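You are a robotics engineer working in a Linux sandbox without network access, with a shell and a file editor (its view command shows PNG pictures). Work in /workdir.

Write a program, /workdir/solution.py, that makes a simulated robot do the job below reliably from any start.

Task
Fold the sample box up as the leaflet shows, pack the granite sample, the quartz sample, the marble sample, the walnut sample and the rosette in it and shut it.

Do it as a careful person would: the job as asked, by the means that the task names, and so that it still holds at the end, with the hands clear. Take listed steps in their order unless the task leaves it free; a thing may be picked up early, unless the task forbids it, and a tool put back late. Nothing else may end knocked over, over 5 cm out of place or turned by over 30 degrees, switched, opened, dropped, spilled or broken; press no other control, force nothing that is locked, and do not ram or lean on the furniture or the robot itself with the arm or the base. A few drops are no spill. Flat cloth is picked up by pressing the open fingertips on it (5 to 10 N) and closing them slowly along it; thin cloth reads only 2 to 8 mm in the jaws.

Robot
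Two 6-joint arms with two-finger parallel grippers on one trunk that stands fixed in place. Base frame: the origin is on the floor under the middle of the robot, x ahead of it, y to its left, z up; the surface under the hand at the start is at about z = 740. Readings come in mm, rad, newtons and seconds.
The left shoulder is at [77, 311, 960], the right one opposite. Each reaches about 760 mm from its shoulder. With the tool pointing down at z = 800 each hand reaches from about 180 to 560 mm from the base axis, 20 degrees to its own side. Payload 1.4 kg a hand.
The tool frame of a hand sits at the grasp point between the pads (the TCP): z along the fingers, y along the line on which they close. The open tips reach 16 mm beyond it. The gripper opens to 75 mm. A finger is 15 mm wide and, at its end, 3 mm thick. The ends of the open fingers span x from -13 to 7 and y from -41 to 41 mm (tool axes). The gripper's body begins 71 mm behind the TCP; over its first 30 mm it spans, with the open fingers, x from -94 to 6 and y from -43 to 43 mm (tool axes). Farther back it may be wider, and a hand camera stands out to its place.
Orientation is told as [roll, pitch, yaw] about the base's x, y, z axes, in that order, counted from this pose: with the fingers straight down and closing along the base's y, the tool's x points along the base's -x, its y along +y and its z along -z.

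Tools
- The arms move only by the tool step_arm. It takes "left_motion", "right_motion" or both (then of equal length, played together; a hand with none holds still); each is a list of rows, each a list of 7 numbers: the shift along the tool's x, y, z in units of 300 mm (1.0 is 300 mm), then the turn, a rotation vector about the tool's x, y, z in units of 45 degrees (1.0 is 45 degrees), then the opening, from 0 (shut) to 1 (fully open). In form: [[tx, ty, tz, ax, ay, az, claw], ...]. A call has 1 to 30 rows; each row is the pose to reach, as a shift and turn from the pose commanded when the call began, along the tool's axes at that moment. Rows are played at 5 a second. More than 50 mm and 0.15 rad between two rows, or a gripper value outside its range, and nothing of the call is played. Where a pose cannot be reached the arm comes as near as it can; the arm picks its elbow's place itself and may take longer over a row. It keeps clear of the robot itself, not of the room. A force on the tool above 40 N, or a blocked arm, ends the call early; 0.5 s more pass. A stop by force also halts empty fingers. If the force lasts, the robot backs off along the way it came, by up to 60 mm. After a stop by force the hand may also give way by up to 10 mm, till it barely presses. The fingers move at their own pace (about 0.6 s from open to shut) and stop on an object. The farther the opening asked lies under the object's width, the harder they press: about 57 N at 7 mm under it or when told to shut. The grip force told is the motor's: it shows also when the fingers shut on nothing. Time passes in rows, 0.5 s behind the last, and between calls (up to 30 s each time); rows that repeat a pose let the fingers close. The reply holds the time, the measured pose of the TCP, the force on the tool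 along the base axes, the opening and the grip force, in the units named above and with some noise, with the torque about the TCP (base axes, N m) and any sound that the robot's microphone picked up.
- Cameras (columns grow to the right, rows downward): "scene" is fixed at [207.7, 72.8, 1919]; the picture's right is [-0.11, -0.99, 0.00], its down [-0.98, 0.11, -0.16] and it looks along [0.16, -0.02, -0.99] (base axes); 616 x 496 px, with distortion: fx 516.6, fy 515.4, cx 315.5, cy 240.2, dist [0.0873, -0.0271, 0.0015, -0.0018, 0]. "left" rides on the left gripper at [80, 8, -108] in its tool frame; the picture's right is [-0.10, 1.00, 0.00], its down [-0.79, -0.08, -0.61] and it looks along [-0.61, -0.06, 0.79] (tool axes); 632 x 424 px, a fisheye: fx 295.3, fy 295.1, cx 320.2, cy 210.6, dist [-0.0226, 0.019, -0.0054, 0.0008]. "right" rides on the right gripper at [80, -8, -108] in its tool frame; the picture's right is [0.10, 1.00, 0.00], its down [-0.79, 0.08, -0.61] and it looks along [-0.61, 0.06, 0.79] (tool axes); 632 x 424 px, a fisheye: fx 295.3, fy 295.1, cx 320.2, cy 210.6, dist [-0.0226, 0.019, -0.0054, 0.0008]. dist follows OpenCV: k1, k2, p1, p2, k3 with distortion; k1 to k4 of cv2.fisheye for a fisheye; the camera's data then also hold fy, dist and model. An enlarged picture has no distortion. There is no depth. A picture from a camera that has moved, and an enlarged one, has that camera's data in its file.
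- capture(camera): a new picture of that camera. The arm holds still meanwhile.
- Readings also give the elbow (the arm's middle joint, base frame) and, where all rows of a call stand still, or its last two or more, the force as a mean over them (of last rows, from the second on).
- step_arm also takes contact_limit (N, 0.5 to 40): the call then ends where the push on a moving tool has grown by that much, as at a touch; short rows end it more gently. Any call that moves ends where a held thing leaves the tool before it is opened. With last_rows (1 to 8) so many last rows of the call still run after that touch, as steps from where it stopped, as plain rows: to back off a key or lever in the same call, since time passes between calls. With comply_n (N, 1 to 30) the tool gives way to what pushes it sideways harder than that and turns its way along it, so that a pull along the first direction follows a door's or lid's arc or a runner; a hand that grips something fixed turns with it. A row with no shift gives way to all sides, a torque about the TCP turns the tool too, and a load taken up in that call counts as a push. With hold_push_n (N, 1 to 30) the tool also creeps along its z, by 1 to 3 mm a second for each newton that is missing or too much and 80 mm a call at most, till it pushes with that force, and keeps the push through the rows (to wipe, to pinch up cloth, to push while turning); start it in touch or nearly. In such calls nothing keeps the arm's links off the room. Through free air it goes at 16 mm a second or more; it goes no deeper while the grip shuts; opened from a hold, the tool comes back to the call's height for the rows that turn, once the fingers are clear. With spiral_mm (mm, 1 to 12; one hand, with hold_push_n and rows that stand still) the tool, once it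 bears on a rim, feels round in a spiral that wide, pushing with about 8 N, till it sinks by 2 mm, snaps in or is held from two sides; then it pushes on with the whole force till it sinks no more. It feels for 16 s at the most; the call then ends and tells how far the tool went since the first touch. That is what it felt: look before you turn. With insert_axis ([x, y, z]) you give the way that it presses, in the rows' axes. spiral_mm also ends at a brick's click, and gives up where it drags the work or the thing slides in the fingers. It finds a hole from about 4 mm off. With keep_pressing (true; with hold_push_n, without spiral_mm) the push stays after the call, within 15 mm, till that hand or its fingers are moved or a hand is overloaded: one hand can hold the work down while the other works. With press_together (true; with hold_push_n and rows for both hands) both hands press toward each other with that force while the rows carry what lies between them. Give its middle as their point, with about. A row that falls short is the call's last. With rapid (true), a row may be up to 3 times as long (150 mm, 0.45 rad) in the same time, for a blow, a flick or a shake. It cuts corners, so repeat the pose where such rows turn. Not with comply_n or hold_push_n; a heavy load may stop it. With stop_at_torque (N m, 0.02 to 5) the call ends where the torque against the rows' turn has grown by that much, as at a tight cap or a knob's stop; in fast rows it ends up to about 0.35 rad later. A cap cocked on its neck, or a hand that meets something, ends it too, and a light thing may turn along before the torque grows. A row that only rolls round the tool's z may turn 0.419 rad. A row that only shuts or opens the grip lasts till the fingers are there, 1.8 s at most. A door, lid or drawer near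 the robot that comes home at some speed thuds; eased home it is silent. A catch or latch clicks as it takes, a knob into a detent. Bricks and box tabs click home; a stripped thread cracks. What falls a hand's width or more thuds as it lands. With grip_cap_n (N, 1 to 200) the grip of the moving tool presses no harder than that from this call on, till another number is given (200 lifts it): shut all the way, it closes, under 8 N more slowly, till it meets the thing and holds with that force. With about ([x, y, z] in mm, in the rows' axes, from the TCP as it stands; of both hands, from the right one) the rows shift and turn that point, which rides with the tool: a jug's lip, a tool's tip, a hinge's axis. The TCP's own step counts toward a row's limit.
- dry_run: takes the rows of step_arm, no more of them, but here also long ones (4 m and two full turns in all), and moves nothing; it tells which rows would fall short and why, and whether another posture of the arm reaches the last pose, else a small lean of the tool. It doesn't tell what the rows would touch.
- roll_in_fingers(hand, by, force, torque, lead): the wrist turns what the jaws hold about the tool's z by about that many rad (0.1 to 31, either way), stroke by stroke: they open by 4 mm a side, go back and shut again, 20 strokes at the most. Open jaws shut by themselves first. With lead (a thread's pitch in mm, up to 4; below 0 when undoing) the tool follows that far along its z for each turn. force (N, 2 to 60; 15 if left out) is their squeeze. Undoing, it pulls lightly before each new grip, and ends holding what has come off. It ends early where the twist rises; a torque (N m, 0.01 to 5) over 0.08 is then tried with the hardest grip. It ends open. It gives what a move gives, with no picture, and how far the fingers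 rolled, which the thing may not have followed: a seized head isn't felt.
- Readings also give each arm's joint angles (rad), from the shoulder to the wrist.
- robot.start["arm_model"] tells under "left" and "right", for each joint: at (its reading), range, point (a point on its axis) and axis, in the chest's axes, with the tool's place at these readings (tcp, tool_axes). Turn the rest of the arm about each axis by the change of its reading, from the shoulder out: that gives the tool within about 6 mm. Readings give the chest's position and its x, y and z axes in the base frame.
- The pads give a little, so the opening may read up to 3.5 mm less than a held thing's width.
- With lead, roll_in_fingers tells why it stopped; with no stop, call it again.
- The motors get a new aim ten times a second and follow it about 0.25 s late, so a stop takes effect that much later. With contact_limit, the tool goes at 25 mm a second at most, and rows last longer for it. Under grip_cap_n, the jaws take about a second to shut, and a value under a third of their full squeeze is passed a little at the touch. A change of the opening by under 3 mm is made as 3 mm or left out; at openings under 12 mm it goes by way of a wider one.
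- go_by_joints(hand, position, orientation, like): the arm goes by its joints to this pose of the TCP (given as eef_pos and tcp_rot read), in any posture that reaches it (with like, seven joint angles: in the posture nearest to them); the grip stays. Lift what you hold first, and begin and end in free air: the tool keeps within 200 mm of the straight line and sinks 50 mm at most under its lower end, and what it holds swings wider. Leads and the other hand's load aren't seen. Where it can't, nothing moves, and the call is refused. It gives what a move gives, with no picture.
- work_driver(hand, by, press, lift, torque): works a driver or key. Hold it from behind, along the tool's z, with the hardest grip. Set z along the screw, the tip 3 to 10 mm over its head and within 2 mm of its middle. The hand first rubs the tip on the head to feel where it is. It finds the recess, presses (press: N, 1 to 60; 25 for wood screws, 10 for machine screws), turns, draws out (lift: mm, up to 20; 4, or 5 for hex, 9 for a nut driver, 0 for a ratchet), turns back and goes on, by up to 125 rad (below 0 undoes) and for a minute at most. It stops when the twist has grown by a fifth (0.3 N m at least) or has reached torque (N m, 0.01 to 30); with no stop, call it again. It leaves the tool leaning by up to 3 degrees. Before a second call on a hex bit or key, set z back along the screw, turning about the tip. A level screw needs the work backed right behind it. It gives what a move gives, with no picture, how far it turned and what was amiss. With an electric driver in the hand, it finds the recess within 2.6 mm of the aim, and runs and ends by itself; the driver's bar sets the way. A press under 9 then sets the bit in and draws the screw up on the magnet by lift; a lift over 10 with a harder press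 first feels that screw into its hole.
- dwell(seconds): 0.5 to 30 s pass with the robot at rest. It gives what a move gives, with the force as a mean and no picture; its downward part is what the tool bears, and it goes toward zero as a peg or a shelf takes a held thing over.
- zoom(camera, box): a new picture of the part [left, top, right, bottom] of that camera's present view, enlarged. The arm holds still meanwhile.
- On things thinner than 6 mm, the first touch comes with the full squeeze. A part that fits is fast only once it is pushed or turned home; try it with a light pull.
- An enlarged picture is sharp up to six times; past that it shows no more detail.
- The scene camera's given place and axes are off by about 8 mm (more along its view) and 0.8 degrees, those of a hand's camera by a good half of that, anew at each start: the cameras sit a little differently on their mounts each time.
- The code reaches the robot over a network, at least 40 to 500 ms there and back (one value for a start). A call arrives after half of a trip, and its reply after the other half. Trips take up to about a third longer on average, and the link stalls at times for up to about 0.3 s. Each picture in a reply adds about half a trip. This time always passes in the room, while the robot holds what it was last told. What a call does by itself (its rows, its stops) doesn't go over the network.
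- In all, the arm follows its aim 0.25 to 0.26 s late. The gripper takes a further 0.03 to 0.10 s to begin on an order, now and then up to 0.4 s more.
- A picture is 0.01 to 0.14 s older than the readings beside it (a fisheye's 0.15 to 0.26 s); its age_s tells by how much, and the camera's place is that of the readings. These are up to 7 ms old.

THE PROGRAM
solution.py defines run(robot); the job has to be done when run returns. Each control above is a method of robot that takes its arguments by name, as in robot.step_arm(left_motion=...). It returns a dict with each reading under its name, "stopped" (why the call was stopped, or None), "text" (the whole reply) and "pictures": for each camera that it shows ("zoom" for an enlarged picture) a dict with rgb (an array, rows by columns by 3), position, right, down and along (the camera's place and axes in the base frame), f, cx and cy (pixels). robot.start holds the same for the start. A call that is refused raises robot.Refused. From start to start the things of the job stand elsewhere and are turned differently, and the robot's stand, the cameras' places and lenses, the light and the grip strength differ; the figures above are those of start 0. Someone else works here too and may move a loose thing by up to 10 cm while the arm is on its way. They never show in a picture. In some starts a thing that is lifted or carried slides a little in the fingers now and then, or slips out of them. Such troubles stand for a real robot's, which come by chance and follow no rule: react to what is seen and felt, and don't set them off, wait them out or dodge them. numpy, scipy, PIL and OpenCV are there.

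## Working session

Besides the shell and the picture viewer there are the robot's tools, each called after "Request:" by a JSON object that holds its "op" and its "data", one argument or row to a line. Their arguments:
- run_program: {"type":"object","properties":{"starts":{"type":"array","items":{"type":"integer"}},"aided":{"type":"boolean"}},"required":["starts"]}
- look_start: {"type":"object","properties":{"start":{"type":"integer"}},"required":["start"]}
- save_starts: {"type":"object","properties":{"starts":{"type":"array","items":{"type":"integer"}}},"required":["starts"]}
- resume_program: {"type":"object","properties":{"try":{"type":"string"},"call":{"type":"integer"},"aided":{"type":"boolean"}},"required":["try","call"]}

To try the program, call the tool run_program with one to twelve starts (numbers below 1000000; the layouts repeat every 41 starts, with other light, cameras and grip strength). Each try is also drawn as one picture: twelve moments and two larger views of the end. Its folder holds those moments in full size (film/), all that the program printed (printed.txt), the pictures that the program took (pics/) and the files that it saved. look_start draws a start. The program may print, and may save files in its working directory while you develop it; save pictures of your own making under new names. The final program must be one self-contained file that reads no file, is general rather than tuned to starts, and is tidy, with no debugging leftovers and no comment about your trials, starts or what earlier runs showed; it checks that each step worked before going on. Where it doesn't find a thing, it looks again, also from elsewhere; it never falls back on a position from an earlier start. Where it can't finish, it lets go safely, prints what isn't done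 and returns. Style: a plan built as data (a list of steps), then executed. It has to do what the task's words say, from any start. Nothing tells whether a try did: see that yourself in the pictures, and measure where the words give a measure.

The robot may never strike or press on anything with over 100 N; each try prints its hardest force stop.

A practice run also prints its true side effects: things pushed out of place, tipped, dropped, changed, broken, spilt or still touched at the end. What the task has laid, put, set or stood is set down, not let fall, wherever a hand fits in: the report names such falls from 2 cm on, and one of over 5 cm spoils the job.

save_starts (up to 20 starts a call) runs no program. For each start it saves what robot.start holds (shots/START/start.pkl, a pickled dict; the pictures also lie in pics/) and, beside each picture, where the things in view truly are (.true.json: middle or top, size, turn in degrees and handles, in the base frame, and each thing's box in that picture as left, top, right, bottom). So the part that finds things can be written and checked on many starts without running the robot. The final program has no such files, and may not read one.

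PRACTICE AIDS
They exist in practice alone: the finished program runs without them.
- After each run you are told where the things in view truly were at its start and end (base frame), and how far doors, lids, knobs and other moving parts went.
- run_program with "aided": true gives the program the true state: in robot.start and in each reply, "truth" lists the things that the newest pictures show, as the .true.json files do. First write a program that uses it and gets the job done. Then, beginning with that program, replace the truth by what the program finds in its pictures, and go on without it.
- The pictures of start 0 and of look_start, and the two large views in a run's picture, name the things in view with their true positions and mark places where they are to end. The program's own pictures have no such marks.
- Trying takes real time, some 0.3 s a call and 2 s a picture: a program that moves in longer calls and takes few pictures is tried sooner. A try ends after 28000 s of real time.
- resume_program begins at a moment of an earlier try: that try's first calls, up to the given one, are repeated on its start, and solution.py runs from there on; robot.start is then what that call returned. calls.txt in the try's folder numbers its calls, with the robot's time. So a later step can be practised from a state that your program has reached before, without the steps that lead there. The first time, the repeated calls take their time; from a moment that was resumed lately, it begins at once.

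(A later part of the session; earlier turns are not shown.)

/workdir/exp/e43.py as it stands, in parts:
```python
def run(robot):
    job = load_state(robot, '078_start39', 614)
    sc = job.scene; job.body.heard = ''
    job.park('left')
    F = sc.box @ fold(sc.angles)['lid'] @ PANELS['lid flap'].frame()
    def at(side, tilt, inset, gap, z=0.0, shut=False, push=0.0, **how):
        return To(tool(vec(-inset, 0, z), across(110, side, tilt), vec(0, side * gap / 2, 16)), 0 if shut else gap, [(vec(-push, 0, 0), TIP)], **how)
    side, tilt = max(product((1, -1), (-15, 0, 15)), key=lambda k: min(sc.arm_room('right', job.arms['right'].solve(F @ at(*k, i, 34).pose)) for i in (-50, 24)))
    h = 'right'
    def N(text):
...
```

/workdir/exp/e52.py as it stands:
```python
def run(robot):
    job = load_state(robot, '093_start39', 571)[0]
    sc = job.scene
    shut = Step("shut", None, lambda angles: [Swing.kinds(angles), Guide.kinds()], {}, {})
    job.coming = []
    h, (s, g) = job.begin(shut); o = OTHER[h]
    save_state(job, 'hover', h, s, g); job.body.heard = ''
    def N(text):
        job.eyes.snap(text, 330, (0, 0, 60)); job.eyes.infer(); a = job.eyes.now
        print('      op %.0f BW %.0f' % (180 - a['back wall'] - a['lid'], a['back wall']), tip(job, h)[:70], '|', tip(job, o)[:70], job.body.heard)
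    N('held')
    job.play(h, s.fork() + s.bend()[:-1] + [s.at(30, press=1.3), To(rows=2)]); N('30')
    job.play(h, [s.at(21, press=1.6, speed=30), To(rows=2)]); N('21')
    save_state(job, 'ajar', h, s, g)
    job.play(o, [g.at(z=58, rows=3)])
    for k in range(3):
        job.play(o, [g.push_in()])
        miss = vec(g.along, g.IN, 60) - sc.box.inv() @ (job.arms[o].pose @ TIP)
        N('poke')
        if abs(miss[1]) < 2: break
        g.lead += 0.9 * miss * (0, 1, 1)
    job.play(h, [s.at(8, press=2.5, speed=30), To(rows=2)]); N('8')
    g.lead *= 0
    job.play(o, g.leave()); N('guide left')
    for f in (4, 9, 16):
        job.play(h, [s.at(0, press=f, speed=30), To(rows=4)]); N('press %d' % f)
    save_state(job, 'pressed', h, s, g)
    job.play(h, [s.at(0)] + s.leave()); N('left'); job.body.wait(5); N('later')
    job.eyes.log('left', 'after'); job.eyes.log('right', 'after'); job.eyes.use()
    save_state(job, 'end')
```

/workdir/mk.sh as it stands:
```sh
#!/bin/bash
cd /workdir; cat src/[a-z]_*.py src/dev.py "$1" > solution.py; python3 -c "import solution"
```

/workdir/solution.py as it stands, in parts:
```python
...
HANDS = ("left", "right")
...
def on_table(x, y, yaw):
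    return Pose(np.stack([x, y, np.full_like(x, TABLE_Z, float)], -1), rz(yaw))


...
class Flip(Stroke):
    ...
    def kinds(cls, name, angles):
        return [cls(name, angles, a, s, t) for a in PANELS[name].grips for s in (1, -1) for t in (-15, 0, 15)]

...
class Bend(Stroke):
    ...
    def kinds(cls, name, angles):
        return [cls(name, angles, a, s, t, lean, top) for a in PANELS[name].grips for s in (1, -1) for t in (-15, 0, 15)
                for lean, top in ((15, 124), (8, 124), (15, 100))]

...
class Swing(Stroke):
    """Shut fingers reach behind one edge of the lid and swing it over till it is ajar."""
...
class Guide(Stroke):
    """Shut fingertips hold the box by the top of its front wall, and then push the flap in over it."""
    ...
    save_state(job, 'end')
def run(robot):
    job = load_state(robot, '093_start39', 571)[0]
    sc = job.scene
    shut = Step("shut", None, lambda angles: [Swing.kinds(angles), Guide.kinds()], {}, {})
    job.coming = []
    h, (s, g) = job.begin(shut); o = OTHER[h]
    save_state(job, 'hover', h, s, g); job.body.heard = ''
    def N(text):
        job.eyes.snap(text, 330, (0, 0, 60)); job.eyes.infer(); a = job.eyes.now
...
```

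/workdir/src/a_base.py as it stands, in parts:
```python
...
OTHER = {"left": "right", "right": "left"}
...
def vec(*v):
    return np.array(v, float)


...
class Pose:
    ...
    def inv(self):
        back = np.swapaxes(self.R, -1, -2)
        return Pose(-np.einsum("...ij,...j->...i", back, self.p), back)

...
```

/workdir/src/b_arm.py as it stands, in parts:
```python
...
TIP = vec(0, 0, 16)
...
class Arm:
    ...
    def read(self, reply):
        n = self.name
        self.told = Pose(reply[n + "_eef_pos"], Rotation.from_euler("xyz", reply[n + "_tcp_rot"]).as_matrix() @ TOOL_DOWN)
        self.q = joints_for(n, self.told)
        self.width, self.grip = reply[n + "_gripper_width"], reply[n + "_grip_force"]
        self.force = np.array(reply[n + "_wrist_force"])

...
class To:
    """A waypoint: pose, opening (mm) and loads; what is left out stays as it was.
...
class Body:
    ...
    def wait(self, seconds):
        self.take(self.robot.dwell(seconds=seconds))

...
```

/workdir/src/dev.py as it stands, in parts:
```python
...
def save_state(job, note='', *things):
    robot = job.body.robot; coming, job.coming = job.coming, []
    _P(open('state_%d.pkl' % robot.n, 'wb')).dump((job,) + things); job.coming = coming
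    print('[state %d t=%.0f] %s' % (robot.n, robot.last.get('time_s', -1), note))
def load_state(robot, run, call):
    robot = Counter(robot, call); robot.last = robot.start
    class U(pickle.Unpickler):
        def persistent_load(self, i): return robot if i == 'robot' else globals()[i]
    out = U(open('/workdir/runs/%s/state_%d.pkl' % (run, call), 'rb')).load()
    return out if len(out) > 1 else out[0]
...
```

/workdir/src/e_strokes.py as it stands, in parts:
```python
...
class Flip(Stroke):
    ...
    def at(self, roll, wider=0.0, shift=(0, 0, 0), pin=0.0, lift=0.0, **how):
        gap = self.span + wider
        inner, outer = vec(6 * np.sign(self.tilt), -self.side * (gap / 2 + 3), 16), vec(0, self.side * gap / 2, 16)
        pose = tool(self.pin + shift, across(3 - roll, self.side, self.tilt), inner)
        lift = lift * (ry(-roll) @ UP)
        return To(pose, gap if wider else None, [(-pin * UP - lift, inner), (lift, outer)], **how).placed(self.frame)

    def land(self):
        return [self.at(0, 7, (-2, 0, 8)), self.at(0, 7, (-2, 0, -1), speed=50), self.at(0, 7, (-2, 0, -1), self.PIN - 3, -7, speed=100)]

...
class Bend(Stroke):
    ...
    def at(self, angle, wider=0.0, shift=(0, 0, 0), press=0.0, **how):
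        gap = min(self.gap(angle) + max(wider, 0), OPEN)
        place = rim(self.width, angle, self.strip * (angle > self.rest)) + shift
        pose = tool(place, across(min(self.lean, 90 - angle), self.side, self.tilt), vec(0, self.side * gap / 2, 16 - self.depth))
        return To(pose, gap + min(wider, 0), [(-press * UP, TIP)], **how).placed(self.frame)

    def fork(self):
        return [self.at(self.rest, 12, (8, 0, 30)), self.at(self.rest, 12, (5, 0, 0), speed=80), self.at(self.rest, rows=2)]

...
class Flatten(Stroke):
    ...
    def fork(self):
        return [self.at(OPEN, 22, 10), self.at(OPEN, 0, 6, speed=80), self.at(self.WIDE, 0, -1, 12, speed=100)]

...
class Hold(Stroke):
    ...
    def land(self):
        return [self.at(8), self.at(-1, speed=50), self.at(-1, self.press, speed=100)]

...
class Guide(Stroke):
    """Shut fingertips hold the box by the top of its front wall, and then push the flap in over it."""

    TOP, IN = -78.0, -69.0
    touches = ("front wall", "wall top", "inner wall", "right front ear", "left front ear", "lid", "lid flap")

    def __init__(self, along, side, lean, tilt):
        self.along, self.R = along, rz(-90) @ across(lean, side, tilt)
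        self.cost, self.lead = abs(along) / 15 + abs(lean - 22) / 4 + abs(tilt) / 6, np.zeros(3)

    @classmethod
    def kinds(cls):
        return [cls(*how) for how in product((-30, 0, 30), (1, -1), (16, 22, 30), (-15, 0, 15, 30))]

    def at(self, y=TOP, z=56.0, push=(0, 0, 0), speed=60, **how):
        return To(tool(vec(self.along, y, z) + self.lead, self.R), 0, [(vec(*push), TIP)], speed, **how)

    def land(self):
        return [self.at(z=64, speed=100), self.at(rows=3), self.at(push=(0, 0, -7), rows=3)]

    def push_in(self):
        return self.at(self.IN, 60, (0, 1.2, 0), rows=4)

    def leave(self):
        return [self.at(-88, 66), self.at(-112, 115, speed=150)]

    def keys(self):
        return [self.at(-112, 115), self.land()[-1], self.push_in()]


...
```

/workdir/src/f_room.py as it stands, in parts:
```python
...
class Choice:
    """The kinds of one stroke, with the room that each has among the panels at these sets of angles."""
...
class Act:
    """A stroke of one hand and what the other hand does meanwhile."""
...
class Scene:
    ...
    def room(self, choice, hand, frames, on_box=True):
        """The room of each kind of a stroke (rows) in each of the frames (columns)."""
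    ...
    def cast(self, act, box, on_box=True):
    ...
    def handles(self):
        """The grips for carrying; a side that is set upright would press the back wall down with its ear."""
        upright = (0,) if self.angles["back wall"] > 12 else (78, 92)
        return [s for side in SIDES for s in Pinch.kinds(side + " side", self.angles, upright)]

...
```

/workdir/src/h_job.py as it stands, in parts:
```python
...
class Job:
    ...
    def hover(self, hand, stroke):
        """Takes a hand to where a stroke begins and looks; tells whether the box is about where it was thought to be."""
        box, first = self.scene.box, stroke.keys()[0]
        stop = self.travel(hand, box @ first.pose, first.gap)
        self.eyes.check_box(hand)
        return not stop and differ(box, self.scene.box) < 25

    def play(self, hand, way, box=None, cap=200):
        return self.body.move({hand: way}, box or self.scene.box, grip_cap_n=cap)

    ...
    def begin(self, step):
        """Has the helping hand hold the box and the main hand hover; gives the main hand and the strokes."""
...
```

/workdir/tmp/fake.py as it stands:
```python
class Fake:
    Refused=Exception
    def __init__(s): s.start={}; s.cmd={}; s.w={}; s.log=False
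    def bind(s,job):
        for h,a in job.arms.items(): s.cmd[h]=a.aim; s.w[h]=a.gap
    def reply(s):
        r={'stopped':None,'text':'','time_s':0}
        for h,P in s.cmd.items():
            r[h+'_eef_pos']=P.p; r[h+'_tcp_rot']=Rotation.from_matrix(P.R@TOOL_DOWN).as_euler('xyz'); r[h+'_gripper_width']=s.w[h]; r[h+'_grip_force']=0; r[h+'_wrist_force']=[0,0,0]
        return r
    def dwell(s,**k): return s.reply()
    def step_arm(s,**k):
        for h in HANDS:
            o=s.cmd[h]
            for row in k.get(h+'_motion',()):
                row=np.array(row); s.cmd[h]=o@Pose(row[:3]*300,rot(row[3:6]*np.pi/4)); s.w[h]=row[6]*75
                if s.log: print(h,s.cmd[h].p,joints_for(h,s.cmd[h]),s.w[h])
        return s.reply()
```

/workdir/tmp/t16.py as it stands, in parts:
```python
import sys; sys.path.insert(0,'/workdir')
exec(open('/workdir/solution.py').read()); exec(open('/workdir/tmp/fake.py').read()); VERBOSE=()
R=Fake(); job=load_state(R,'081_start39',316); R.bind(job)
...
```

Request:
{"op": "resume_program", "data": {
  "try": "093_start39",
  "call": 571,
  "aided": true
}}

```text
start 39: the program ran to its end; ended at 1341 s after 32 calls; force stops 0; side effects: none; picture: runs/094_start39/film.png
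truly, at the start (base frame, mm): sample box middle [420.0, -113.0, 741.0], turned -165.0 degrees; granite sample middle [377.0, 186.0, 750.0], turned 70.0 degrees; sample box inside top [420.0, -114.0, 743.0], turned -165.0 degrees; quartz sample middle [477.0, 130.0, 750.0], turned -102.0 degrees; marble sample middle [259.0, 308.0, 750.0], turned 135.0 degrees; walnut sample middle [607.0, 226.0, 749.0], turned -94.0 degrees; rosette middle [506.0, 245.0, 750.0], turned -142.0 degrees; sample box right front ear middle [275.0, -39.0, 741.0], turned to -0.0 degrees (shut 90.0, open 0.0); sample box inner wall middle [378.0, 47.0, 741.0], turned to -0.0 degrees (shut 90.0, open 0.0); sample box right side middle [301.0, -143.0, 741.0], turned to 0.0 degrees (shut 90.0, open 0.0); sample box front wall middle [393.0, -9.0, 741.0], turned to -0.0 degrees (shut 90.0, open 0.0); sample box wall top middle [386.0, 19.0, 741.0], turned to -0.0 degrees (shut 90.0, open 0.0); sample box left front ear middle [511.0, 22.0, 741.0], turned to -0.0 degrees (shut 90.0, open 0.0); sample box right back ear middle [328.0, -246.0, 741.0], turned to 0.0 degrees (shut 90.0, open 0.0); sample box back wall middle [447.0, -216.0, 741.0], turned to -0.0 degrees (shut 90.0, open 0.0); sample box left side middle [538.0, -82.0, 741.0], turned to 0.0 degrees (shut 90.0, open 0.0)
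truly, at the end (base frame, mm): sample box middle [356.0, -47.0, 741.0], turned -138.0 degrees; granite sample middle [418.0, -35.0, 753.0], turned -48.0 degrees; sample box inside top [357.0, -48.0, 743.0], turned -138.0 degrees; quartz sample middle [374.0, -73.0, 753.0], turned -139.0 degrees; marble sample middle [335.0, -108.0, 753.0], turned -47.0 degrees; walnut sample middle [365.0, 2.0, 752.0], turned -138.0 degrees; rosette middle [305.0, -54.0, 753.0], turned -138.0 degrees; sample box right lid wing middle [336.0, -159.0, 851.0], turned to 94.6 degrees (shut 90.0, open 0.0); sample box wall top middle [303.0, 11.0, 793.0], turned to 79.9 degrees (shut 90.0, open 0.0); sample box front wall middle [301.0, 14.0, 767.0], turned to 89.5 degrees (shut 90.0, open 0.0); sample box inner wall middle [306.0, 8.0, 769.0], turned to 99.2 degrees (shut 90.0, open 0.0); sample box lid flap middle [386.0, -80.0, 920.0], turned to 90.8 degrees (shut 90.0, open 0.0); sample box lid middle [416.0, -112.0, 855.0], turned to 56.2 degrees (shut 90.0, open 0.0); sample box right back ear middle [359.0, -152.0, 767.0], turned to 86.9 degrees (shut 90.0, open 0.0); sample box left side middle [428.0, 18.0, 767.0], turned to 89.5 degrees (shut 90.0, open 0.0); sample box right side middle [285.0, -112.0, 767.0], turned to 89.5 degrees (shut 90.0, open 0.0)
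truly, parts that move: sample box right front ear turns from 90 (shut) to 0 (open) degrees: -0 at the start, -0 to 89.6 on the way, 89.6 at the end; sample box inner wall turns from 90 (shut) to 0 (open) degrees: -0 at the start, -0 to 99.2 on the way, 99.2 at the end; sample box right side turns from 90 (shut) to 0 (open) degrees: 0 at the start, 0 to 89.5 on the way, 89.5 at the end; sample box front wall turns from 90 (shut) to 0 (open) degrees: -0 at the start, -0 to 89.5 on the way, 89.5 at the end; sample box wall top turns from 90 (shut) to 0 (open) degrees: -0 at the start, -0 to 79.9 on the way, 79.9 at the end; sample box left front ear turns from 90 (shut) to 0 (open) degrees: -0 at the start, -0 to -0 on the way, -0 at the end; sample box right back ear turns from 90 (shut) to 0 (open) degrees: 0 at the start, 0 to 90 on the way, 86.9 at the end; sample box back wall turns from 90 (shut) to 0 (open) degrees: -0 at the start, -0 to 90.5 on the way, 90.5 at the end
23 BW 90 r tip [76.5  9.6 81.7] goal [72.4  8.1 84.2] F [0.2 2.  2.3] w 0.0 g 3 | l tip [-30.  -71.5  57. ] goal [-30.  -69.1  60. ] F [ 0.3 -2.9 -0.9]  
#587 poke: box [355, -47, 741] y223 t0 RW=95 WT=80 FLAP=98 IW=99 FW=90 RS=89 LID=68 RBE=90 LW=96
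      op 23 BW 90 r tip [76.4  9.5 81.8] goal [72.4  8.1 84.2] F [0.1 1.1 4.2] w 0.0 g 3 | l tip [-30.2 -70.3  58.5] goal [-30.  -66.8  62.6] F [ 0.4 -3.1 -0.9]  
#589 8: box [356, -47, 741] y222 t0 WT=80 FLAP=100 RW=95 IW=99 FW=90 RS=89 LID=82 RBE=90 LW=96
      op 7 BW 91 r tip [75.7  4.8 65. ] goal [72.4  2.9 67.7] F [1.2 3.1 4.5] w 0.0 g 3 | l tip [-30.9 -70.7  58.4] goal [-30.  -66.8  62.6] F [ 0.1 -2.7 -1. ]  
#591 guide left: box [356, -47, 741] y222 t0 RW=95 RS=89 LID=82 RBE=90 WT=80 FLAP=96 FW=90 IW=99 BW=90
      op 8 BW 90 r tip [75.7  4.6 64.9] goal [72.4  2.9 67.7] F [1.4 1.6 4.8] w 0.0 g 3 | l tip [ -26.9 -111.4  115.5] goal [ -30.  -112.1  115. ] F [-0.5  2.2  
#593 press 4: box [356, -47, 741] y222 t0 RW=95 RS=89 RBE=90 LID=91 WT=80 FW=90 IW=99 FLAP=90 BW=90
      op -1 BW 90 r tip [76.2  3.8 53.5] goal [72.4  1.6 57.2] F [-0.1  1.3  4.2] w 0.0  | l tip [ -26.9 -111.4  115.4] goal [ -30.  -112.1  115. ] F [-0.   0.6  
#595 press 9: box [356, -47, 741] y222 t0 RW=95 RS=90 RBE=90 LID=92 WT=80 FW=90 IW=99 FLAP=90 BW=90
      op -2 BW 90 r tip [79.3  3.4 50.8] goal [72.4  1.6 57.2] F [-3.3  1.   5.7] w 0.0  | l tip [ -26.9 -111.2  115.5] goal [ -30.  -112.1  115. ] F [ 0.   0.   
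#597 press 16: box [356, -47, 741] y222 t0 RW=95 RS=90 RBE=90 LID=92 WT=80 FW=90 IW=99 FLAP=90 BW=90
      op -2 BW 90 r tip [81.   3.5 49.2] goal [72.4  1.6 57.2] F [-0.6  0.3 14.2] w 0.0  | l tip [ -27.  -111.2  115.6] goal [ -30.  -112.1  115. ] F [ 0.   1.1  
[state 597 t=-1] pressed
#599 left: box [356, -47, 741] y222 t0 RW=95 WT=80 FW=90 IW=99 FLAP=91 LID=56 RBE=87 LS=90 RS=90
      op 71 BW 53 r tip [137.8  81.6 162.1] goal [132.4  85.2 164.4] F [-1.3 -0.4 -2.9]  | l tip [ -27.1 -111.1  115.7] goal [ -30.  -112.1  115. ] F [ 1.2  1.6  
#601 later: box [356, -47, 741] y222 t0 RW=95 WT=80 FW=90 IW=99 FLAP=91 LID=56 RBE=87 LS=90 RS=90
      op 71 BW 53 r tip [137.7  81.8 162.2] goal [132.4  85.2 164.4] F [-1.1 -0.2 -1.1]  | l tip [ -27.1 -111.   115.9] goal [ -30.  -112.1  115. ] F [ 0.4  0.3  
#602 left after: box [356, -47, 741] y222 t0 RW=95 WT=80 FW=90 IW=99 FLAP=91 LID=56 RBE=87 LS=90 RS=90
#603 right after: box [356, -47, 741] y222 t0 RW=95 WT=80 FW=90 IW=99 FLAP=91 LID=56 RBE=87 LS=90 RS=90
[state 603 t=-1] end
```

```bash
cd /workdir
ls runs/078_start39/*.pkl | grep state; cut -c1-210 runs/078_start39/printed.txt | tail -32; cat tmp/e_strokes_lower_poke.py | head -3
```

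```text
runs/078_start39/state_586.pkl
runs/078_start39/state_601.pkl
runs/078_start39/state_614.pkl
[state 586 t=-1] ajar
  <587 step_arm of 6 rows: None | left hand out of reach, approached as far as the arm can: row 4 (row 4: the arm would meet>
#588 front: box [343, -26, 741] y263 t0 RW=94 FLAP=70 WT=81 FW=90 IW=98 RS=89 LID=66 RBE=90 RFE=90
      BW 91 op 24 r tip [74.7  9.4 87.4] goal [72.4 11.2 90.9] F [-0.   2.   2.2] w 0.0 g 38 off 5/0.02 | l tip [ -34.  -112.4   71.8] goal [ -35.1 -113.    64. ] F [
#590 poked: box [346, -24, 741] y261 t0 FLAP=95 RW=94 WT=81 IW=98 FW=90 RS=89 LID=65 RBE=90 LW=96
      BW 91 op 24 r tip [73.  10.8 88. ] goal [72.4 11.2 90.9] F [1.5 1.9 2. ] w 0.0 g 38 off 7/0.03 | l tip [-38.2 -70.1  67.1] goal [-35.1 -67.   64. ] F [-2.5 -
#591 left poked: box [346, -24, 741] y261 t0 FLAP=95 RW=94 WT=81 IW=98 FW=90 LFE=90 RS=89 LID=65 RBE=90
#593 lower: box [346, -24, 741] y261 t0 FLAP=95 RW=94 WT=81 IW=98 FW=90 RS=89 LID=66 RBE=90 LW=96
      BW 91 op 23 r tip [73.  10.3 85.6] goal [72.4  8.  84.2] F [0.8 2.3 5.5] w 0.0 g 39 off 17/0.05 | l tip [-37.9 -70.6  66.9] goal [-35.1 -67.   64. ] F [-3.5 -
#595 lower: box [346, -23, 741] y261 t0 FLAP=94 RW=94 WT=81 IW=98 FW=90 RS=89 LID=73 RBE=90 LW=96
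      BW 90 op 18 r tip [72.8  7.7 76.7] goal [72.4  5.9 78.7] F [0.3 2.  3. ] w 0.0 g 38 off 14/0.05 | l tip [-37.8 -70.2  66.8] goal [-35.1 -67.   64. ] F [-1.8 -
#597 lower: box [346, -23, 741] y261 t0 FLAP=94 RW=94 WT=81 IW=98 FW=90 RS=89 LID=73 RBE=90 LW=96
      BW 90 op 18 r tip [72.8  7.6 76.1] goal [72.4  4.2 73.1] F [1.5 2.3 7.4] w 0.0 g 39 off 18/0.05 | l tip [-37.8 -70.   66.9] goal [-35.1 -67.   64. ] F [-2.  -
#599 lower: box [346, -23, 741] y261 t0 FLAP=94 RW=94 WT=81 IW=98 FW=90 RS=89 LID=73 RBE=90 LW=96
      BW 90 op 18 r tip [72.7  7.6 75.6] goal [72.4  2.6 65.8] F [ 2.7  3.6 12.3] w 0.0 g 38 off 23/0.05 | l tip [-37.8 -69.9  67. ] goal [-35.1 -67.   64. ] F [-1.5 -
#601 poker off: box [346, -23, 741] y261 t0 RW=94 RS=89 FLAP=94 LID=73 WT=81 RBE=90 FW=90 RFE=90 IW=98
      BW 90 op 17 r tip [72.7  7.6 75.6] goal [72.4  2.6 65.8] F [ 2.4  3.4 10.3] w 0.0 g 38 off 23/0.05 | l tip [ -33.1 -107.1  117.6] goal [ -35.1 -108.   110. ] F [
[state 601 t=-1] in
#603 press 4 click, click: box [346, -23, 741] y261 t0 RW=94 RS=89 FLAP=92 LID=75 WT=81 RBE=90 FW=90 RFE=90 IW=98
      BW 88 op 17 r tip [73.1  9.1 74.2] goal [72.4  1.6 55.5] F [ 5.   2.3 17.1] w 0.0 g 38 off 34/0.07 | l tip [ -33.3 -107.   117.4] goal [ -35.1 -108.   110. ] F [
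#605 press 8 click, click: box [346, -23, 741] y261 t0 RW=94 RS=89 FLAP=88 LID=78 WT=81 RBE=89 FW=90 IW=98 RFE=90
      BW 86 op 16 r tip [73.4 11.3 73.4] goal [72.4  1.6 55.5] F [ 5.1  2.4 19.2] w 0.0 g 39 off 44/0.12 | l tip [ -33.2 -107.   117.5] goal [ -35.1 -108.   110. ] F [
#607 press 14 click, click: box [346, -23, 741] y261 t0 RW=94 RS=89 FLAP=88 LID=78 WT=81 RBE=89 FW=89 IW=98 RFE=90
      BW 86 op 16 r tip [73.9 10.6 72.1] goal [72.4  1.6 55.5] F [ 4.6  2.2 25.6] w 0.0 g 39 off 60/0.17 | l tip [ -33.1 -107.   117.5] goal [ -35.1 -108.   110. ] F [
#608 left pressed: box [346, -23, 741] y261 t0 RW=94 RS=89 FLAP=88 LID=78 WT=81 RBE=89 FW=89 IW=98 RFE=90
#610 left: box [346, -23, 741] y261 t0 RW=94 WT=81 FW=90 IW=98 RS=89 FLAP=71 RFE=90 RBE=87 LID=46
      BW 60 op 74 r tip [117.6  10.2 126.3] goal [117.4   9.9 125.4] F [-1.4  0.8 -1. ] w 0.0 g 39 off 2/0.01 | l tip [ -33.  -107.1  117.6] goal [ -35.1 -108.   110. ] F [
#612 later: box [346, -23, 741] y261 t0 RW=94 WT=81 FW=90 IW=98 RS=89 FLAP=71 RFE=90 RBE=87 LID=46
      BW 60 op 74 r tip [117.3  10.6 126.3] goal [117.4   9.9 125.4] F [ 0.  -0.4 -1.4] w 0.0 g 39 off 2/0.01 | l tip [ -32.8 -107.1  117.8] goal [ -35.1 -108.   110. ] F [
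#613 left after: box [346, -23, 741] y261 t0 RW=94 WT=81 FW=90 IW=98 RS=89 FLAP=71 RFE=90 RBE=87 LID=46
#614 right after: box [346, -23, 741] y261 t0 RW=94 WT=81 FW=90 IW=98 RS=89 FLAP=71 RFE=90 RBE=87 LID=46
[state 614 t=-1] end
class Lower(Stroke):
    """One fingertip lowers the lid; the other stands behind the back wall, so that the box cannot slide away."""
```

View /workdir/runs/094_start39/film.png

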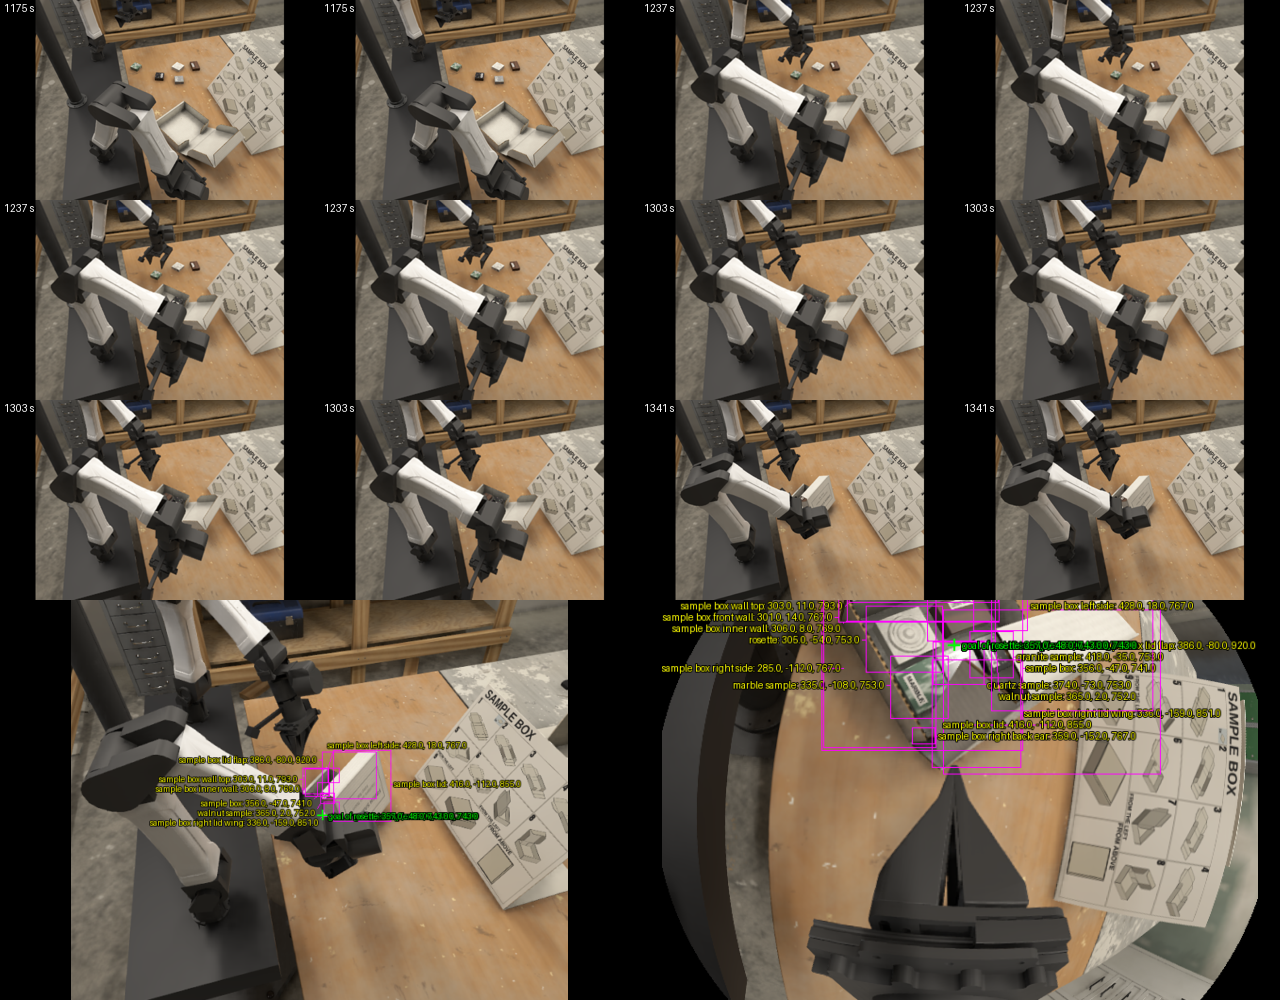

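```bash
cd /workdir && python3 - <<'E'
s=open('src/e_strokes.py').read()
s=s.replace('''    def push_in(self):
        return self.at(self.IN, 60, (0, 1.2, 0), rows=4)
''','''    def make_way(self):
        return [self.at(z=60, rows=3), self.at(-108, 64)]

    def push_in(self):
        return self.at(self.IN, 64, (0, 2.2, 0), speed=40, rows=4)
''').replace("TOP, IN = -78.0, -69.0","TOP, IN = -78.0, -68.0").replace("[self.at(-88, 66), self.at(-112, 115, speed=150)]","[self.at(-88, 68), self.at(-112, 115, speed=150)]")
open('src/e_strokes.py','w').write(s)
s=open('exp/e52.py').read()
s=s.replace("load_state(robot, '093_start39', 571)[0]","load_state(robot, '078_start39', 614)")
a=s.index("    job.play(h, s.fork()"); b=s.index("    g.lead *= 0")
s=s[:a]+'''    job.play(h, s.fork() + [s.at(a, press=1.2) for a in np.linspace(s.start, 45, 5)] + [To(rows=2)]); N('45')
    job.play(o, g.make_way())
    job.play(h, [s.at(35, press=1.4), s.at(23, press=1.6, speed=30), To(rows=2)]); N('23')
    save_state(job, 'ajar', h, s, g)
    for k in range(4):
        job.play(o, [g.push_in(), To(rows=2)])
        miss = vec(g.along, g.IN, 64) - sc.box.inv() @ (job.arms[o].pose @ TIP)
        N('poke')
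        if abs(miss[1]) < 2: break
        g.lead += 0.9 * miss * (0, 1, 1)
    job.play(h, [s.at(10, press=4, speed=30), To(rows=2)]); N('10')
'''+s[b:]
s=s.replace("job.body.wait(5); N('later')","job.body.wait(20); N('later')")
open('exp/e53.py','w').write(s)
E
./mk.sh exp/e53.py
```

```text
(no output)
```

Request:
{"op": "resume_program", "data": {
  "try": "078_start39",
  "call": 614,
  "aided": true
}}

```text
start 39: the program crashed; ended at 1291 s after 0 calls; force stops 1, the hardest at 40 N; side effects: none; picture: runs/095_start39/film.png
truly, at the start (base frame, mm): sample box middle [420.0, -113.0, 741.0], turned -165.0 degrees; granite sample middle [377.0, 186.0, 750.0], turned 70.0 degrees; sample box inside top [420.0, -114.0, 743.0], turned -165.0 degrees; quartz sample middle [477.0, 130.0, 750.0], turned -102.0 degrees; marble sample middle [259.0, 308.0, 750.0], turned 135.0 degrees; walnut sample middle [607.0, 226.0, 749.0], turned -94.0 degrees; rosette middle [506.0, 245.0, 750.0], turned -142.0 degrees; sample box right front ear middle [275.0, -39.0, 741.0], turned to -0.0 degrees (shut 90.0, open 0.0); sample box inner wall middle [378.0, 47.0, 741.0], turned to -0.0 degrees (shut 90.0, open 0.0); sample box right side middle [301.0, -143.0, 741.0], turned to 0.0 degrees (shut 90.0, open 0.0); sample box front wall middle [393.0, -9.0, 741.0], turned to -0.0 degrees (shut 90.0, open 0.0); sample box wall top middle [386.0, 19.0, 741.0], turned to -0.0 degrees (shut 90.0, open 0.0); sample box left front ear middle [511.0, 22.0, 741.0], turned to -0.0 degrees (shut 90.0, open 0.0); sample box right back ear middle [328.0, -246.0, 741.0], turned to 0.0 degrees (shut 90.0, open 0.0); sample box back wall middle [447.0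, -216.0, 741.0], turned to -0.0 degrees (shut 90.0, open 0.0); sample box left side middle [538.0, -82.0, 741.0], turned to 0.0 degrees (shut 90.0, open 0.0)
truly, at the end (base frame, mm): sample box middle [346.0, -23.0, 741.0], turned -99.0 degrees; granite sample middle [390.0, 27.0, 753.0], turned -10.0 degrees; sample box inside top [348.0, -23.0, 743.0], turned -99.0 degrees; quartz sample middle [379.0, -33.0, 753.0], turned -100.0 degrees; marble sample middle [370.0, -87.0, 753.0], turned -10.0 degrees; walnut sample middle [328.0, 23.0, 752.0], turned -100.0 degrees; rosette middle [312.0, -60.0, 753.0], turned -100.0 degrees; sample box right lid wing middle [396.0, -123.0, 857.0], turned to 94.3 degrees (shut 90.0, open 0.0); sample box wall top middle [269.0, -11.0, 793.0], turned to 81.3 degrees (shut 90.0, open 0.0); sample box front wall middle [266.0, -10.0, 767.0], turned to 89.5 degrees (shut 90.0, open 0.0); sample box inner wall middle [273.0, -11.0, 768.0], turned to 97.8 degrees (shut 90.0, open 0.0); sample box left front ear middle [280.0, 56.0, 768.0], turned to 89.6 degrees (shut 90.0, open 0.0); sample box right side middle [331.0, -119.0, 767.0], turned to 88.7 degrees (shut 90.0, open 0.0); sample box lid flap middle [388.0, -30.0, 934.0], turned to 71.2 degrees (shut 90.0, open 0.0); sample box right front ear middle [258.0, -77.0, 768.0], turned to 89.6 degrees (shut 90.0, open 0.0); sample box right back ear middle [414.0, -104.0, 768.0], turned to 87.2 degrees (shut 90.0, open 0.0)
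truly, parts that move: sample box right front ear turns from 90 (shut) to 0 (open) degrees: -0 at the start, -0.1 to 114.6 on the way, 89.6 at the end; sample box inner wall turns from 90 (shut) to 0 (open) degrees: -0 at the start, -0 to 124.2 on the way, 97.8 at the end; sample box right side turns from 90 (shut) to 0 (open) degrees: 0 at the start, 0 to 123.3 on the way, 88.7 at the end; sample box front wall turns from 90 (shut) to 0 (open) degrees: -0 at the start, -0.2 to 98.5 on the way, 89.5 at the end; sample box wall top turns from 90 (shut) to 0 (open) degrees: -0 at the start, -1.5 to 82.5 on the way, 81.3 at the end; sample box left front ear turns from 90 (shut) to 0 (open) degrees: -0 at the start, -0 to 114.7 on the way, 89.6 at the end; sample box right back ear turns from 90 (shut) to 0 (open) degrees: 0 at the start, 0 to 125.5 on the way, 87.2 at the end; sample box back wall turns from 90 (shut) to 0 (open) degrees: -0 at the start, -0.3 to 105.9 on the way, 90.5 at the end
Traceback (most recent call last):
  File "solution.py", line 1953, in run
    h, (s, g) = job.begin(shut); o = OTHER[h]
                ~~~~~~~~~^^^^^^
  File "solution.py", line 1556, in begin
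    cast = self.arrange(step)
  File "solution.py", line 1543, in arrange
    raise Trouble("no hand has room for it")
<run_path>.Trouble: no hand has room for it
```

```bash
cd /workdir && cut -c1-200 runs/095_start39/printed.txt | head -12
```

```text
Traceback (most recent call last):
  File "solution.py", line 1953, in run
    h, (s, g) = job.begin(shut); o = OTHER[h]
                ~~~~~~~~~^^^^^^
  File "solution.py", line 1556, in begin
    cast = self.arrange(step)
  File "solution.py", line 1543, in arrange
    raise Trouble("no hand has room for it")
```

```bash
cd /workdir && cat > tmp/t17.py <<'E'
exec(open('/workdir/solution.py').read().replace("def run(","def run_("))
exec(open('/workdir/tmp/fake.py').read())
job = load_state(Fake(), '078_start39', 614)
sc=job.scene; A=sc.angles
act=Act(A,Swing.kinds(A),Guide.kinds())
print(A, sc.box.p, sc.box.yaw(), act.choices[0].clear.round().max(), act.choices[1].clear.round())
for h in HANDS: print(h, [sc.room(c,h,sc.box[None]).max() for c in act.choices])
print(Choice(sc.handles(),A).clear.round(), sc.samples)
for x,y,yaw in [(*sc.box.p[:2],sc.box.yaw())]+[(x,y,w) for x in (340,400,460) for y in (-120,-40,40) for w in (195,210,230,250)]:
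    c=sc.cast(act,on_table(x,y,yaw))
    if c.room>-5: print('%d %d %d: %.0f/%.0f'%(x,y,yaw,c.score,c.room), end=' | ')
E
python3 tmp/t17.py; sed -n 215,252p src/f_room.py
```

```text
{'floor': 0.0, 'front wall': 89.5, 'wall top': 81.3, 'inner wall': 97.8, 'back wall': 60.132292448883824, 'lid': 45.8, 'lid flap': 71.2, 'right side': 88.7, 'right front ear': 89.6, 'right back ear': 87.2, 'right lid wing': 94.3, 'left side': 88.8, 'left front ear': 89.6, 'left back ear': 86.7, 'left lid wing': 95.8} [342.7 -18.8 740. ] -98.68640752099154 120.0 [ 32.  49.  98.  39.  44.  65. 102.  53.  54.  78. 108.  66.  30. 159. 138.  86.  32. 166. 141.  92.  57. 166. 146. 102.  23.  96. 132.  80.  38. 105. 147.  94.  58. 121. 163. 110.  23.  96. 132.
  80.  38. 105. 147.  94.  58. 121. 165. 110.  30. 159. 138.  86.  32. 168. 141.  92.  57. 170. 146. 102.  32.  49.  98.  39.  45.  65. 102.  53.  54.  78. 109.  66.]
left [np.float64(25.0), np.float64(-16.939112751247848)]
right [np.float64(25.0), np.float64(-19.48626830806097)]
[ -2. -46. -47. -43. -75. -35.  -6.  50. -39. -46. -43. -48. -82. -65. -24. -22. -43. -42. -53. -70. -42. -46. -77. -34. -45. -46. -77. -35. -42. -42. -54. -70. -83. -65. -25. -23. -39. -46. -46.
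 -48. -72. -34.  -6.  50.  -1. -46. -47. -43.] {}
340 -120 210: 5/8 | 340 -120 230: 23/25 | 340 -120 250: -39/-5 | 340 -40 210: 4/4 | 340 -40 230: 21/25 | 340 -40 250: -36/-3 | 340 40 210: 4/4 | 340 40 230: 13/16 | 340 40 250: -33/-3 | 400 -120 195: 24/25 | 400 -120 210: 24/25 | 400 -120 230: 24/25 | 400 -120 250: 22/25 | 400 -40 195: 23/25 | 400 -40 210: 24/25 | 400 -40 230: 24/25 | 400 -40 250: 22/25 | 400 40 195: 23/25 | 400 40 210: 24/25 | 400 40 230: 24/25 | 400 40 250: 24/25 | 460 -120 195: 24/25 | 460 -120 210: 24/25 | 460 -120 230: 24/25 | 460 -120 250: 23/25 | 460 -40 195: 23/25 | 460 -40 210: 24/25 | 460 -40 230: 24/25 | 460 -40 250: 24/25 | 460 40 195: 23/25 | 460 40 210: 24/25 | 460 40 230: 24/25 | 460 40 250: 24/25 |         able[1:, free] = np.concatenate([self.room(handles, h, boxes[free]) for h in HANDS]) > 8
        node = np.full(able.shape, -1)
        node[able] = np.arange(able.sum())
        held = able.copy()
        held[0] = False
        links = [(np.broadcast_to(node[0], able.shape)[held], node[held], 4 + np.r_[0, handles.cost, handles.cost][np.nonzero(held)[0]] / 8)]
        for step in list(product((-1, 0, 1), repeat=3))[:13]:
            beside = np.roll(node, step, (1, 2, 3))
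            both = held & (beside >= 0)
            links.append((node[both], beside[both], np.full(both.sum(), 0.25 * norm(step))))
        a, b, length = (np.concatenate(column) for column in zip(*links))
        graph = csr_matrix((length, (a, b)), (able.sum(),) * 2)
        effort, before = csgraph.dijkstra(graph, False, node[0][start], return_predecessors=True)
        ends = np.flatnonzero(np.isfinite(effort[:free.sum()]))
        places, away = boxes[free][ends], cells[free][ends] - HOME
        bonus = np.minimum(self.box_room(places), 35) / 6 - effort[ends] - norm(away[:, :2]) / 80 - np.abs(wrap(away[:, 2])) / 30
        acts, weights = [act] + wishes, [1.0] + [0.7 ** k / 2 for k in range(len(wishes))]
        promise = [self.promise(a, places) for a in acts]
        bound = bonus + promise[0] + sum(w * np.maximum(p, -5) for w, p in zip(weights[1:], promise[1:]))
        best, end = -np.inf, None
        for k in np.argsort(-bound)[:250]:
            if bound[k] <= best or promise[0][k] < -40:
                break
            total = bound[k]
            for a, w, p in zip(acts, weights, promise):
                if total > best and len(a.choices) > 1 and p[k] > -40:
                    cast, floor = self.cast(a, places[k]), -np.inf if a is act else -5
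                    total += w * (max(cast.score if cast.room > TIGHT else -np.inf, floor) - max(p[k], floor))
            if total > best:
                best, end = total, ends[k]
        if end is None:
            return None
        path, spots = [], np.argwhere(able)
        while end >= 0:
            path, end = [spots[end]] + path, before[end]
        count = len(handles.strokes)
        return [(HANDS[(layer - 1) // count], (layer - 1) % count, [boxes[tuple(s[1:])] for s in run])
                for layer, run in groupby(path, lambda s: s[0]) if layer]
```

```bash
cd /workdir && cat > tmp/t17.py <<'E'
exec(open('/workdir/solution.py').read().replace("def run(","def run_("))
exec(open('/workdir/tmp/fake.py').read())
job = load_state(Fake(), '078_start39', 614)
sc=job.scene; A=sc.angles
G=[Guide(*how) for how in product((-50,-30, 0, 30,50), (1, -1), (6,10,14), (-15, 0, 15, 30))]
act=Act(A,Swing.kinds(A),G)
c=sc.cast(act,sc.box); print(c.score,c.room,c.hand,c.picks, list(product((-50,-30, 0, 30,50), (1, -1), (6,10,14), (-15, 0, 15, 30)))[c.picks[1]])
E
python3 tmp/t17.py
```

```text
-39.73790328538608 -3.5712366187194142 right [np.int64(18), np.int64(15)] (-50, -1, 6, 30)
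```

```bash
cd /workdir && python3 - <<'E'
s=open('exp/e53.py').read()
s=s.replace("h, (s, g) = job.begin(shut); o = OTHER[h]","""h, o, s, g = 'right', 'left', Swing.kinds(sc.angles)[18], Guide(-40, -1, 8, 20)
    job.hover(o, g); job.play(o, g.land()); job.hover(h, s)""")
open('exp/e53.py','w').write(s)
E
./mk.sh exp/e53.py
```

```text
(no output)
```

Request:
{"op": "resume_program", "data": {
  "try": "078_start39",
  "call": 614,
  "aided": true
}}

```text
start 39: the program ran to its end; ended at 1348 s after 33 calls; force stops 0; side effects: none; picture: runs/096_start39/film.png
truly, at the start (base frame, mm): sample box middle [420.0, -113.0, 741.0], turned -165.0 degrees; granite sample middle [377.0, 186.0, 750.0], turned 70.0 degrees; sample box inside top [420.0, -114.0, 743.0], turned -165.0 degrees; quartz sample middle [477.0, 130.0, 750.0], turned -102.0 degrees; marble sample middle [259.0, 308.0, 750.0], turned 135.0 degrees; walnut sample middle [607.0, 226.0, 749.0], turned -94.0 degrees; rosette middle [506.0, 245.0, 750.0], turned -142.0 degrees; sample box right front ear middle [275.0, -39.0, 741.0], turned to -0.0 degrees (shut 90.0, open 0.0); sample box inner wall middle [378.0, 47.0, 741.0], turned to -0.0 degrees (shut 90.0, open 0.0); sample box right side middle [301.0, -143.0, 741.0], turned to 0.0 degrees (shut 90.0, open 0.0); sample box front wall middle [393.0, -9.0, 741.0], turned to -0.0 degrees (shut 90.0, open 0.0); sample box wall top middle [386.0, 19.0, 741.0], turned to -0.0 degrees (shut 90.0, open 0.0); sample box left front ear middle [511.0, 22.0, 741.0], turned to -0.0 degrees (shut 90.0, open 0.0); sample box right back ear middle [328.0, -246.0, 741.0], turned to 0.0 degrees (shut 90.0, open 0.0); sample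 box back wall middle [447.0, -216.0, 741.0], turned to -0.0 degrees (shut 90.0, open 0.0); sample box left side middle [538.0, -82.0, 741.0], turned to 0.0 degrees (shut 90.0, open 0.0)
truly, at the end (base frame, mm): sample box middle [353.0, -17.0, 741.0], turned -102.0 degrees; granite sample middle [399.0, 31.0, 753.0], turned -13.0 degrees; sample box inside top [354.0, -17.0, 743.0], turned -102.0 degrees; quartz sample middle [385.0, -28.0, 753.0], turned -103.0 degrees; marble sample middle [373.0, -83.0, 753.0], turned -13.0 degrees; walnut sample middle [337.0, 30.0, 752.0], turned -103.0 degrees; rosette middle [316.0, -53.0, 753.0], turned -103.0 degrees; sample box wall top middle [276.0, 0.0, 793.0], turned to 81.3 degrees (shut 90.0, open 0.0); sample box right lid wing middle [391.0, -118.0, 855.0], turned to 94.1 degrees (shut 90.0, open 0.0); sample box left front ear middle [291.0, 66.0, 768.0], turned to 89.6 degrees (shut 90.0, open 0.0); sample box front wall middle [273.0, 0.0, 767.0], turned to 89.5 degrees (shut 90.0, open 0.0); sample box inner wall middle [280.0, -1.0, 768.0], turned to 97.8 degrees (shut 90.0, open 0.0); sample box right front ear middle [262.0, -67.0, 768.0], turned to 89.6 degrees (shut 90.0, open 0.0); sample box lid middle [430.0, -34.0, 859.0], turned to 47.5 degrees (shut 90.0, open 0.0); sample box right back ear middle [416.0, -101.0, 768.0], turned to 87.3 degrees (shut 90.0, open 0.0); sample box lid flap middle [383.0, -24.0, 930.0], turned to 71.3 degrees (shut 90.0, open 0.0)
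truly, parts that move: sample box right front ear turns from 90 (shut) to 0 (open) degrees: -0 at the start, -0 to 89.6 on the way, 89.6 at the end; sample box inner wall turns from 90 (shut) to 0 (open) degrees: -0 at the start, -0 to 97.8 on the way, 97.8 at the end; sample box right side turns from 90 (shut) to 0 (open) degrees: 0 at the start, 0 to 88.8 on the way, 88.7 at the end; sample box front wall turns from 90 (shut) to 0 (open) degrees: -0 at the start, -0 to 89.5 on the way, 89.5 at the end; sample box wall top turns from 90 (shut) to 0 (open) degrees: -0 at the start, -0 to 81.3 on the way, 81.3 at the end; sample box left front ear turns from 90 (shut) to 0 (open) degrees: -0 at the start, -0 to 89.6 on the way, 89.6 at the end; sample box right back ear turns from 90 (shut) to 0 (open) degrees: 0 at the start, 0 to 90 on the way, 87.3 at the end; sample box back wall turns from 90 (shut) to 0 (open) degrees: -0 at the start, -0 to -0 on the way, -0 at the end
.   8.2 85.3] goal [72.4 10.  88.6] F [-0.3  1.7  1.3] w 0.0  | l tip [-48.4 -71.   59.2] goal [-40.1 -68.1  64. ] F [-2.  -3.1 -1.3]  
#631 poke: box [351, -21, 741] y258 t0 RW=94 FLAP=94 WT=81 LFE=90 IW=98 FW=90 RS=89 LID=69 LW=96
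      op 23 BW 89 r tip [72.8  8.6 85.5] goal [72.4 10.  88.6] F [0.4 1.7 1.1] w 0.0 g 3 | l tip [-48.4 -67.9  63.5] goal [-40.1 -65.4  68.3] F [ 0.  -2.  -2.2]  
#633 10: box [352, -21, 741] y258 t0 RW=94 FLAP=90 WT=81 LFE=90 RS=89 IW=98 FW=90 LID=77 LW=96
      op 16 BW 87 r tip [73.4  8.7 75.9] goal [72.4  3.5 70.3] F [ 4.3  1.2 10.7] w 0.0  | l tip [-47.1 -66.2  66.7] goal [-40.1 -65.4  68.3] F [-0.4 -1.7 -1.4]  
#635 guide left: box [352, -21, 741] y258 t0 RW=94 RS=89 LID=77 FLAP=90 RBE=89 WT=81 RFE=90 LFE=90 FW=90
      op 16 BW 87 r tip [73.4  8.7 75.9] goal [72.4  3.5 70.3] F [3.7 1.2 9.5] w 0.0 g 3 | l tip [ -43.7 -113.4  114.7] goal [ -40.1 -112.1  115. ] F [ 2.5  2.5  
#637 press 4: box [352, -21, 741] y258 t0 RW=94 RS=89 LID=78 FLAP=88 RBE=89 WT=81 RFE=90 LFE=90 FW=90
      op 16 BW 86 r tip [73.5  9.3 74.4] goal [72.4  1.6 55.5] F [ 6.8  1.6 17.9] w 0.0  | l tip [ -43.5 -113.5  114.7] goal [ -40.1 -112.1  115. ] F [-0.5  0.1  
#639 press 9: box [352, -21, 741] y258 t0 RW=94 RS=89 FLAP=88 LID=78 RBE=89 WT=81 RFE=90 LFE=90 FW=90
      op 16 BW 86 r tip [73.9  9.4 73.9] goal [72.4  1.6 55.5] F [ 5.7 -1.6 21.4] w 0.0  | l tip [ -43.5 -113.4  114.7] goal [ -40.1 -112.1  115. ] F [ 0.5  0.7  
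#641 press 16: box [352, -21, 741] y258 t0 RW=94 RS=89 FLAP=88 LID=78 RBE=89 WT=81 RFE=90 LFE=90 FW=89
      op 16 BW 86 r tip [75.6  6.6 69.8] goal [72.4  1.6 55.5] F [ 7.5  1.8 27.8] w 0.0  | l tip [ -43.4 -113.4  114.8] goal [ -40.1 -112.1  115. ] F [ 0.3  0.   
[state 641 t=-1] pressed
#643 left: box [353, -17, 741] y258 t0 RW=94 WT=81 LFE=90 FW=90 IW=98 RFE=90 LID=48 RBE=87 FLAP=71
      op 70 BW 62 r tip [134.  117.1 151.3] goal [132.4 114.6 155. ] F [-0.7 -4.7 -1.7]  | l tip [ -43.3 -113.3  114.9] goal [ -40.1 -112.1  115. ] F [0.4 0.3 0. 
#645 later: box [353, -17, 741] y258 t0 WT=81 RW=94 LFE=90 FW=90 IW=98 RFE=90 LID=48 RBE=87 FLAP=71
      op 70 BW 62 r tip [134.1 117.4 152.3] goal [132.4 114.6 155. ] F [-0.4  0.8 -1. ]  | l tip [ -43.1 -113.2  115.3] goal [ -40.1 -112.1  115. ] F [-1.   0.6  
#646 left after: box [353, -17, 741] y258 t0 WT=81 RW=94 LFE=90 FW=90 IW=98 RFE=90 LID=48 RBE=87 FLAP=71
#647 right after: box [353, -17, 741] y258 t0 WT=81 RW=94 LFE=90 FW=90 IW=98 RFE=90 LID=48 RBE=87 FLAP=71
[state 647 t=-1] end
```

```bash
cd /workdir && cut -c1-200 runs/096_start39/printed.txt | head -14
```

```text
[state 621 t=-1] hover
#622 held: box [346, -23, 741] y261 t0 LFE=90 WT=81 IW=98 FW=90 RW=94 LS=89 RFE=90 FLAP=71 LID=46
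      op 74 BW 60 r tip [126.5  91.8 169.9] goal [127.2  88.7 173.1] F [-0.2  2.7  1.1]  | l tip [-43.4 -79.9  56. ] goal [-40.2 -78.4  56. ] F [-0.1 -0.7 10.4]  
#624 45: box [346, -23, 741] y261 t0 RW=94 LFE=90 WT=81 IW=98 FW=90 LID=52 LS=89 FLAP=71 RBE=89
      op 49 BW 78 r tip [ 71.1  40.8 117.1] goal [ 72.4  33.1 113.8] F [0.2 3.6 1.9] w 0 | l tip [-43.4 -79.9  56. ] goal [-40.2 -78.4  56. ] F [-0.7 -2.5 10. ]  
#627 23: box [346, -23, 741] y261 t0 RW=94 LFE=90 FLAP=71 WT=81 RS=89 FW=90 IW=98 LID=68 RBE=90
      op 21 BW 91 r tip [75.4  6.  84.6] goal [72.4 10.  88.6] F [-0.1  0.3  0.3] w 0.0  | l tip [ -42.3 -108.9   63.3] goal [ -40.1 -108.1   64. ] F [ 0.9  1.3  
[state 627 t=-1] ajar
#629 poke: box [351, -21, 741] y259 t0 RW=94 LFE=90 WT=81 FLAP=91 IW=98 FW=90 RS=89 LID=69 LW=96
      op 22 BW 89 r tip [73.   8.2 85.3] goal [72.4 10.  88.6] F [-0.3  1.7  1.3] w 0.0  | l tip [-48.4 -71.   59.2] goal [-40.1 -68.1  64. ] F [-2.  -3.1 -1.3]  
#631 poke: box [351, -21, 741] y258 t0 RW=94 FLAP=94 WT=81 LFE=90 IW=98 FW=90 RS=89 LID=69 LW=96
      op 23 BW 89 r tip [72.8  8.6 85.5] goal [72.4 10.  88.6] F [0.4 1.7 1.1] w 0.0 g 3 | l tip [-48.4 -67.9  63.5] goal [-40.1 -65.4  68.3] F [ 0.  -2.  -2.2]  
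#633 10: box [352, -21, 741] y258 t0 RW=94 FLAP=90 WT=81 LFE=90 RS=89 IW=98 FW=90 LID=77 LW=96
      op 16 BW 87 r tip [73.4  8.7 75.9] goal [72.4  3.5 70.3] F [ 4.3  1.2 10.7] w 0.0  | l tip [-47.1 -66.2  66.7] goal [-40.1 -65.4  68.3] F [-0.4 -1.7 -1.4]  
```

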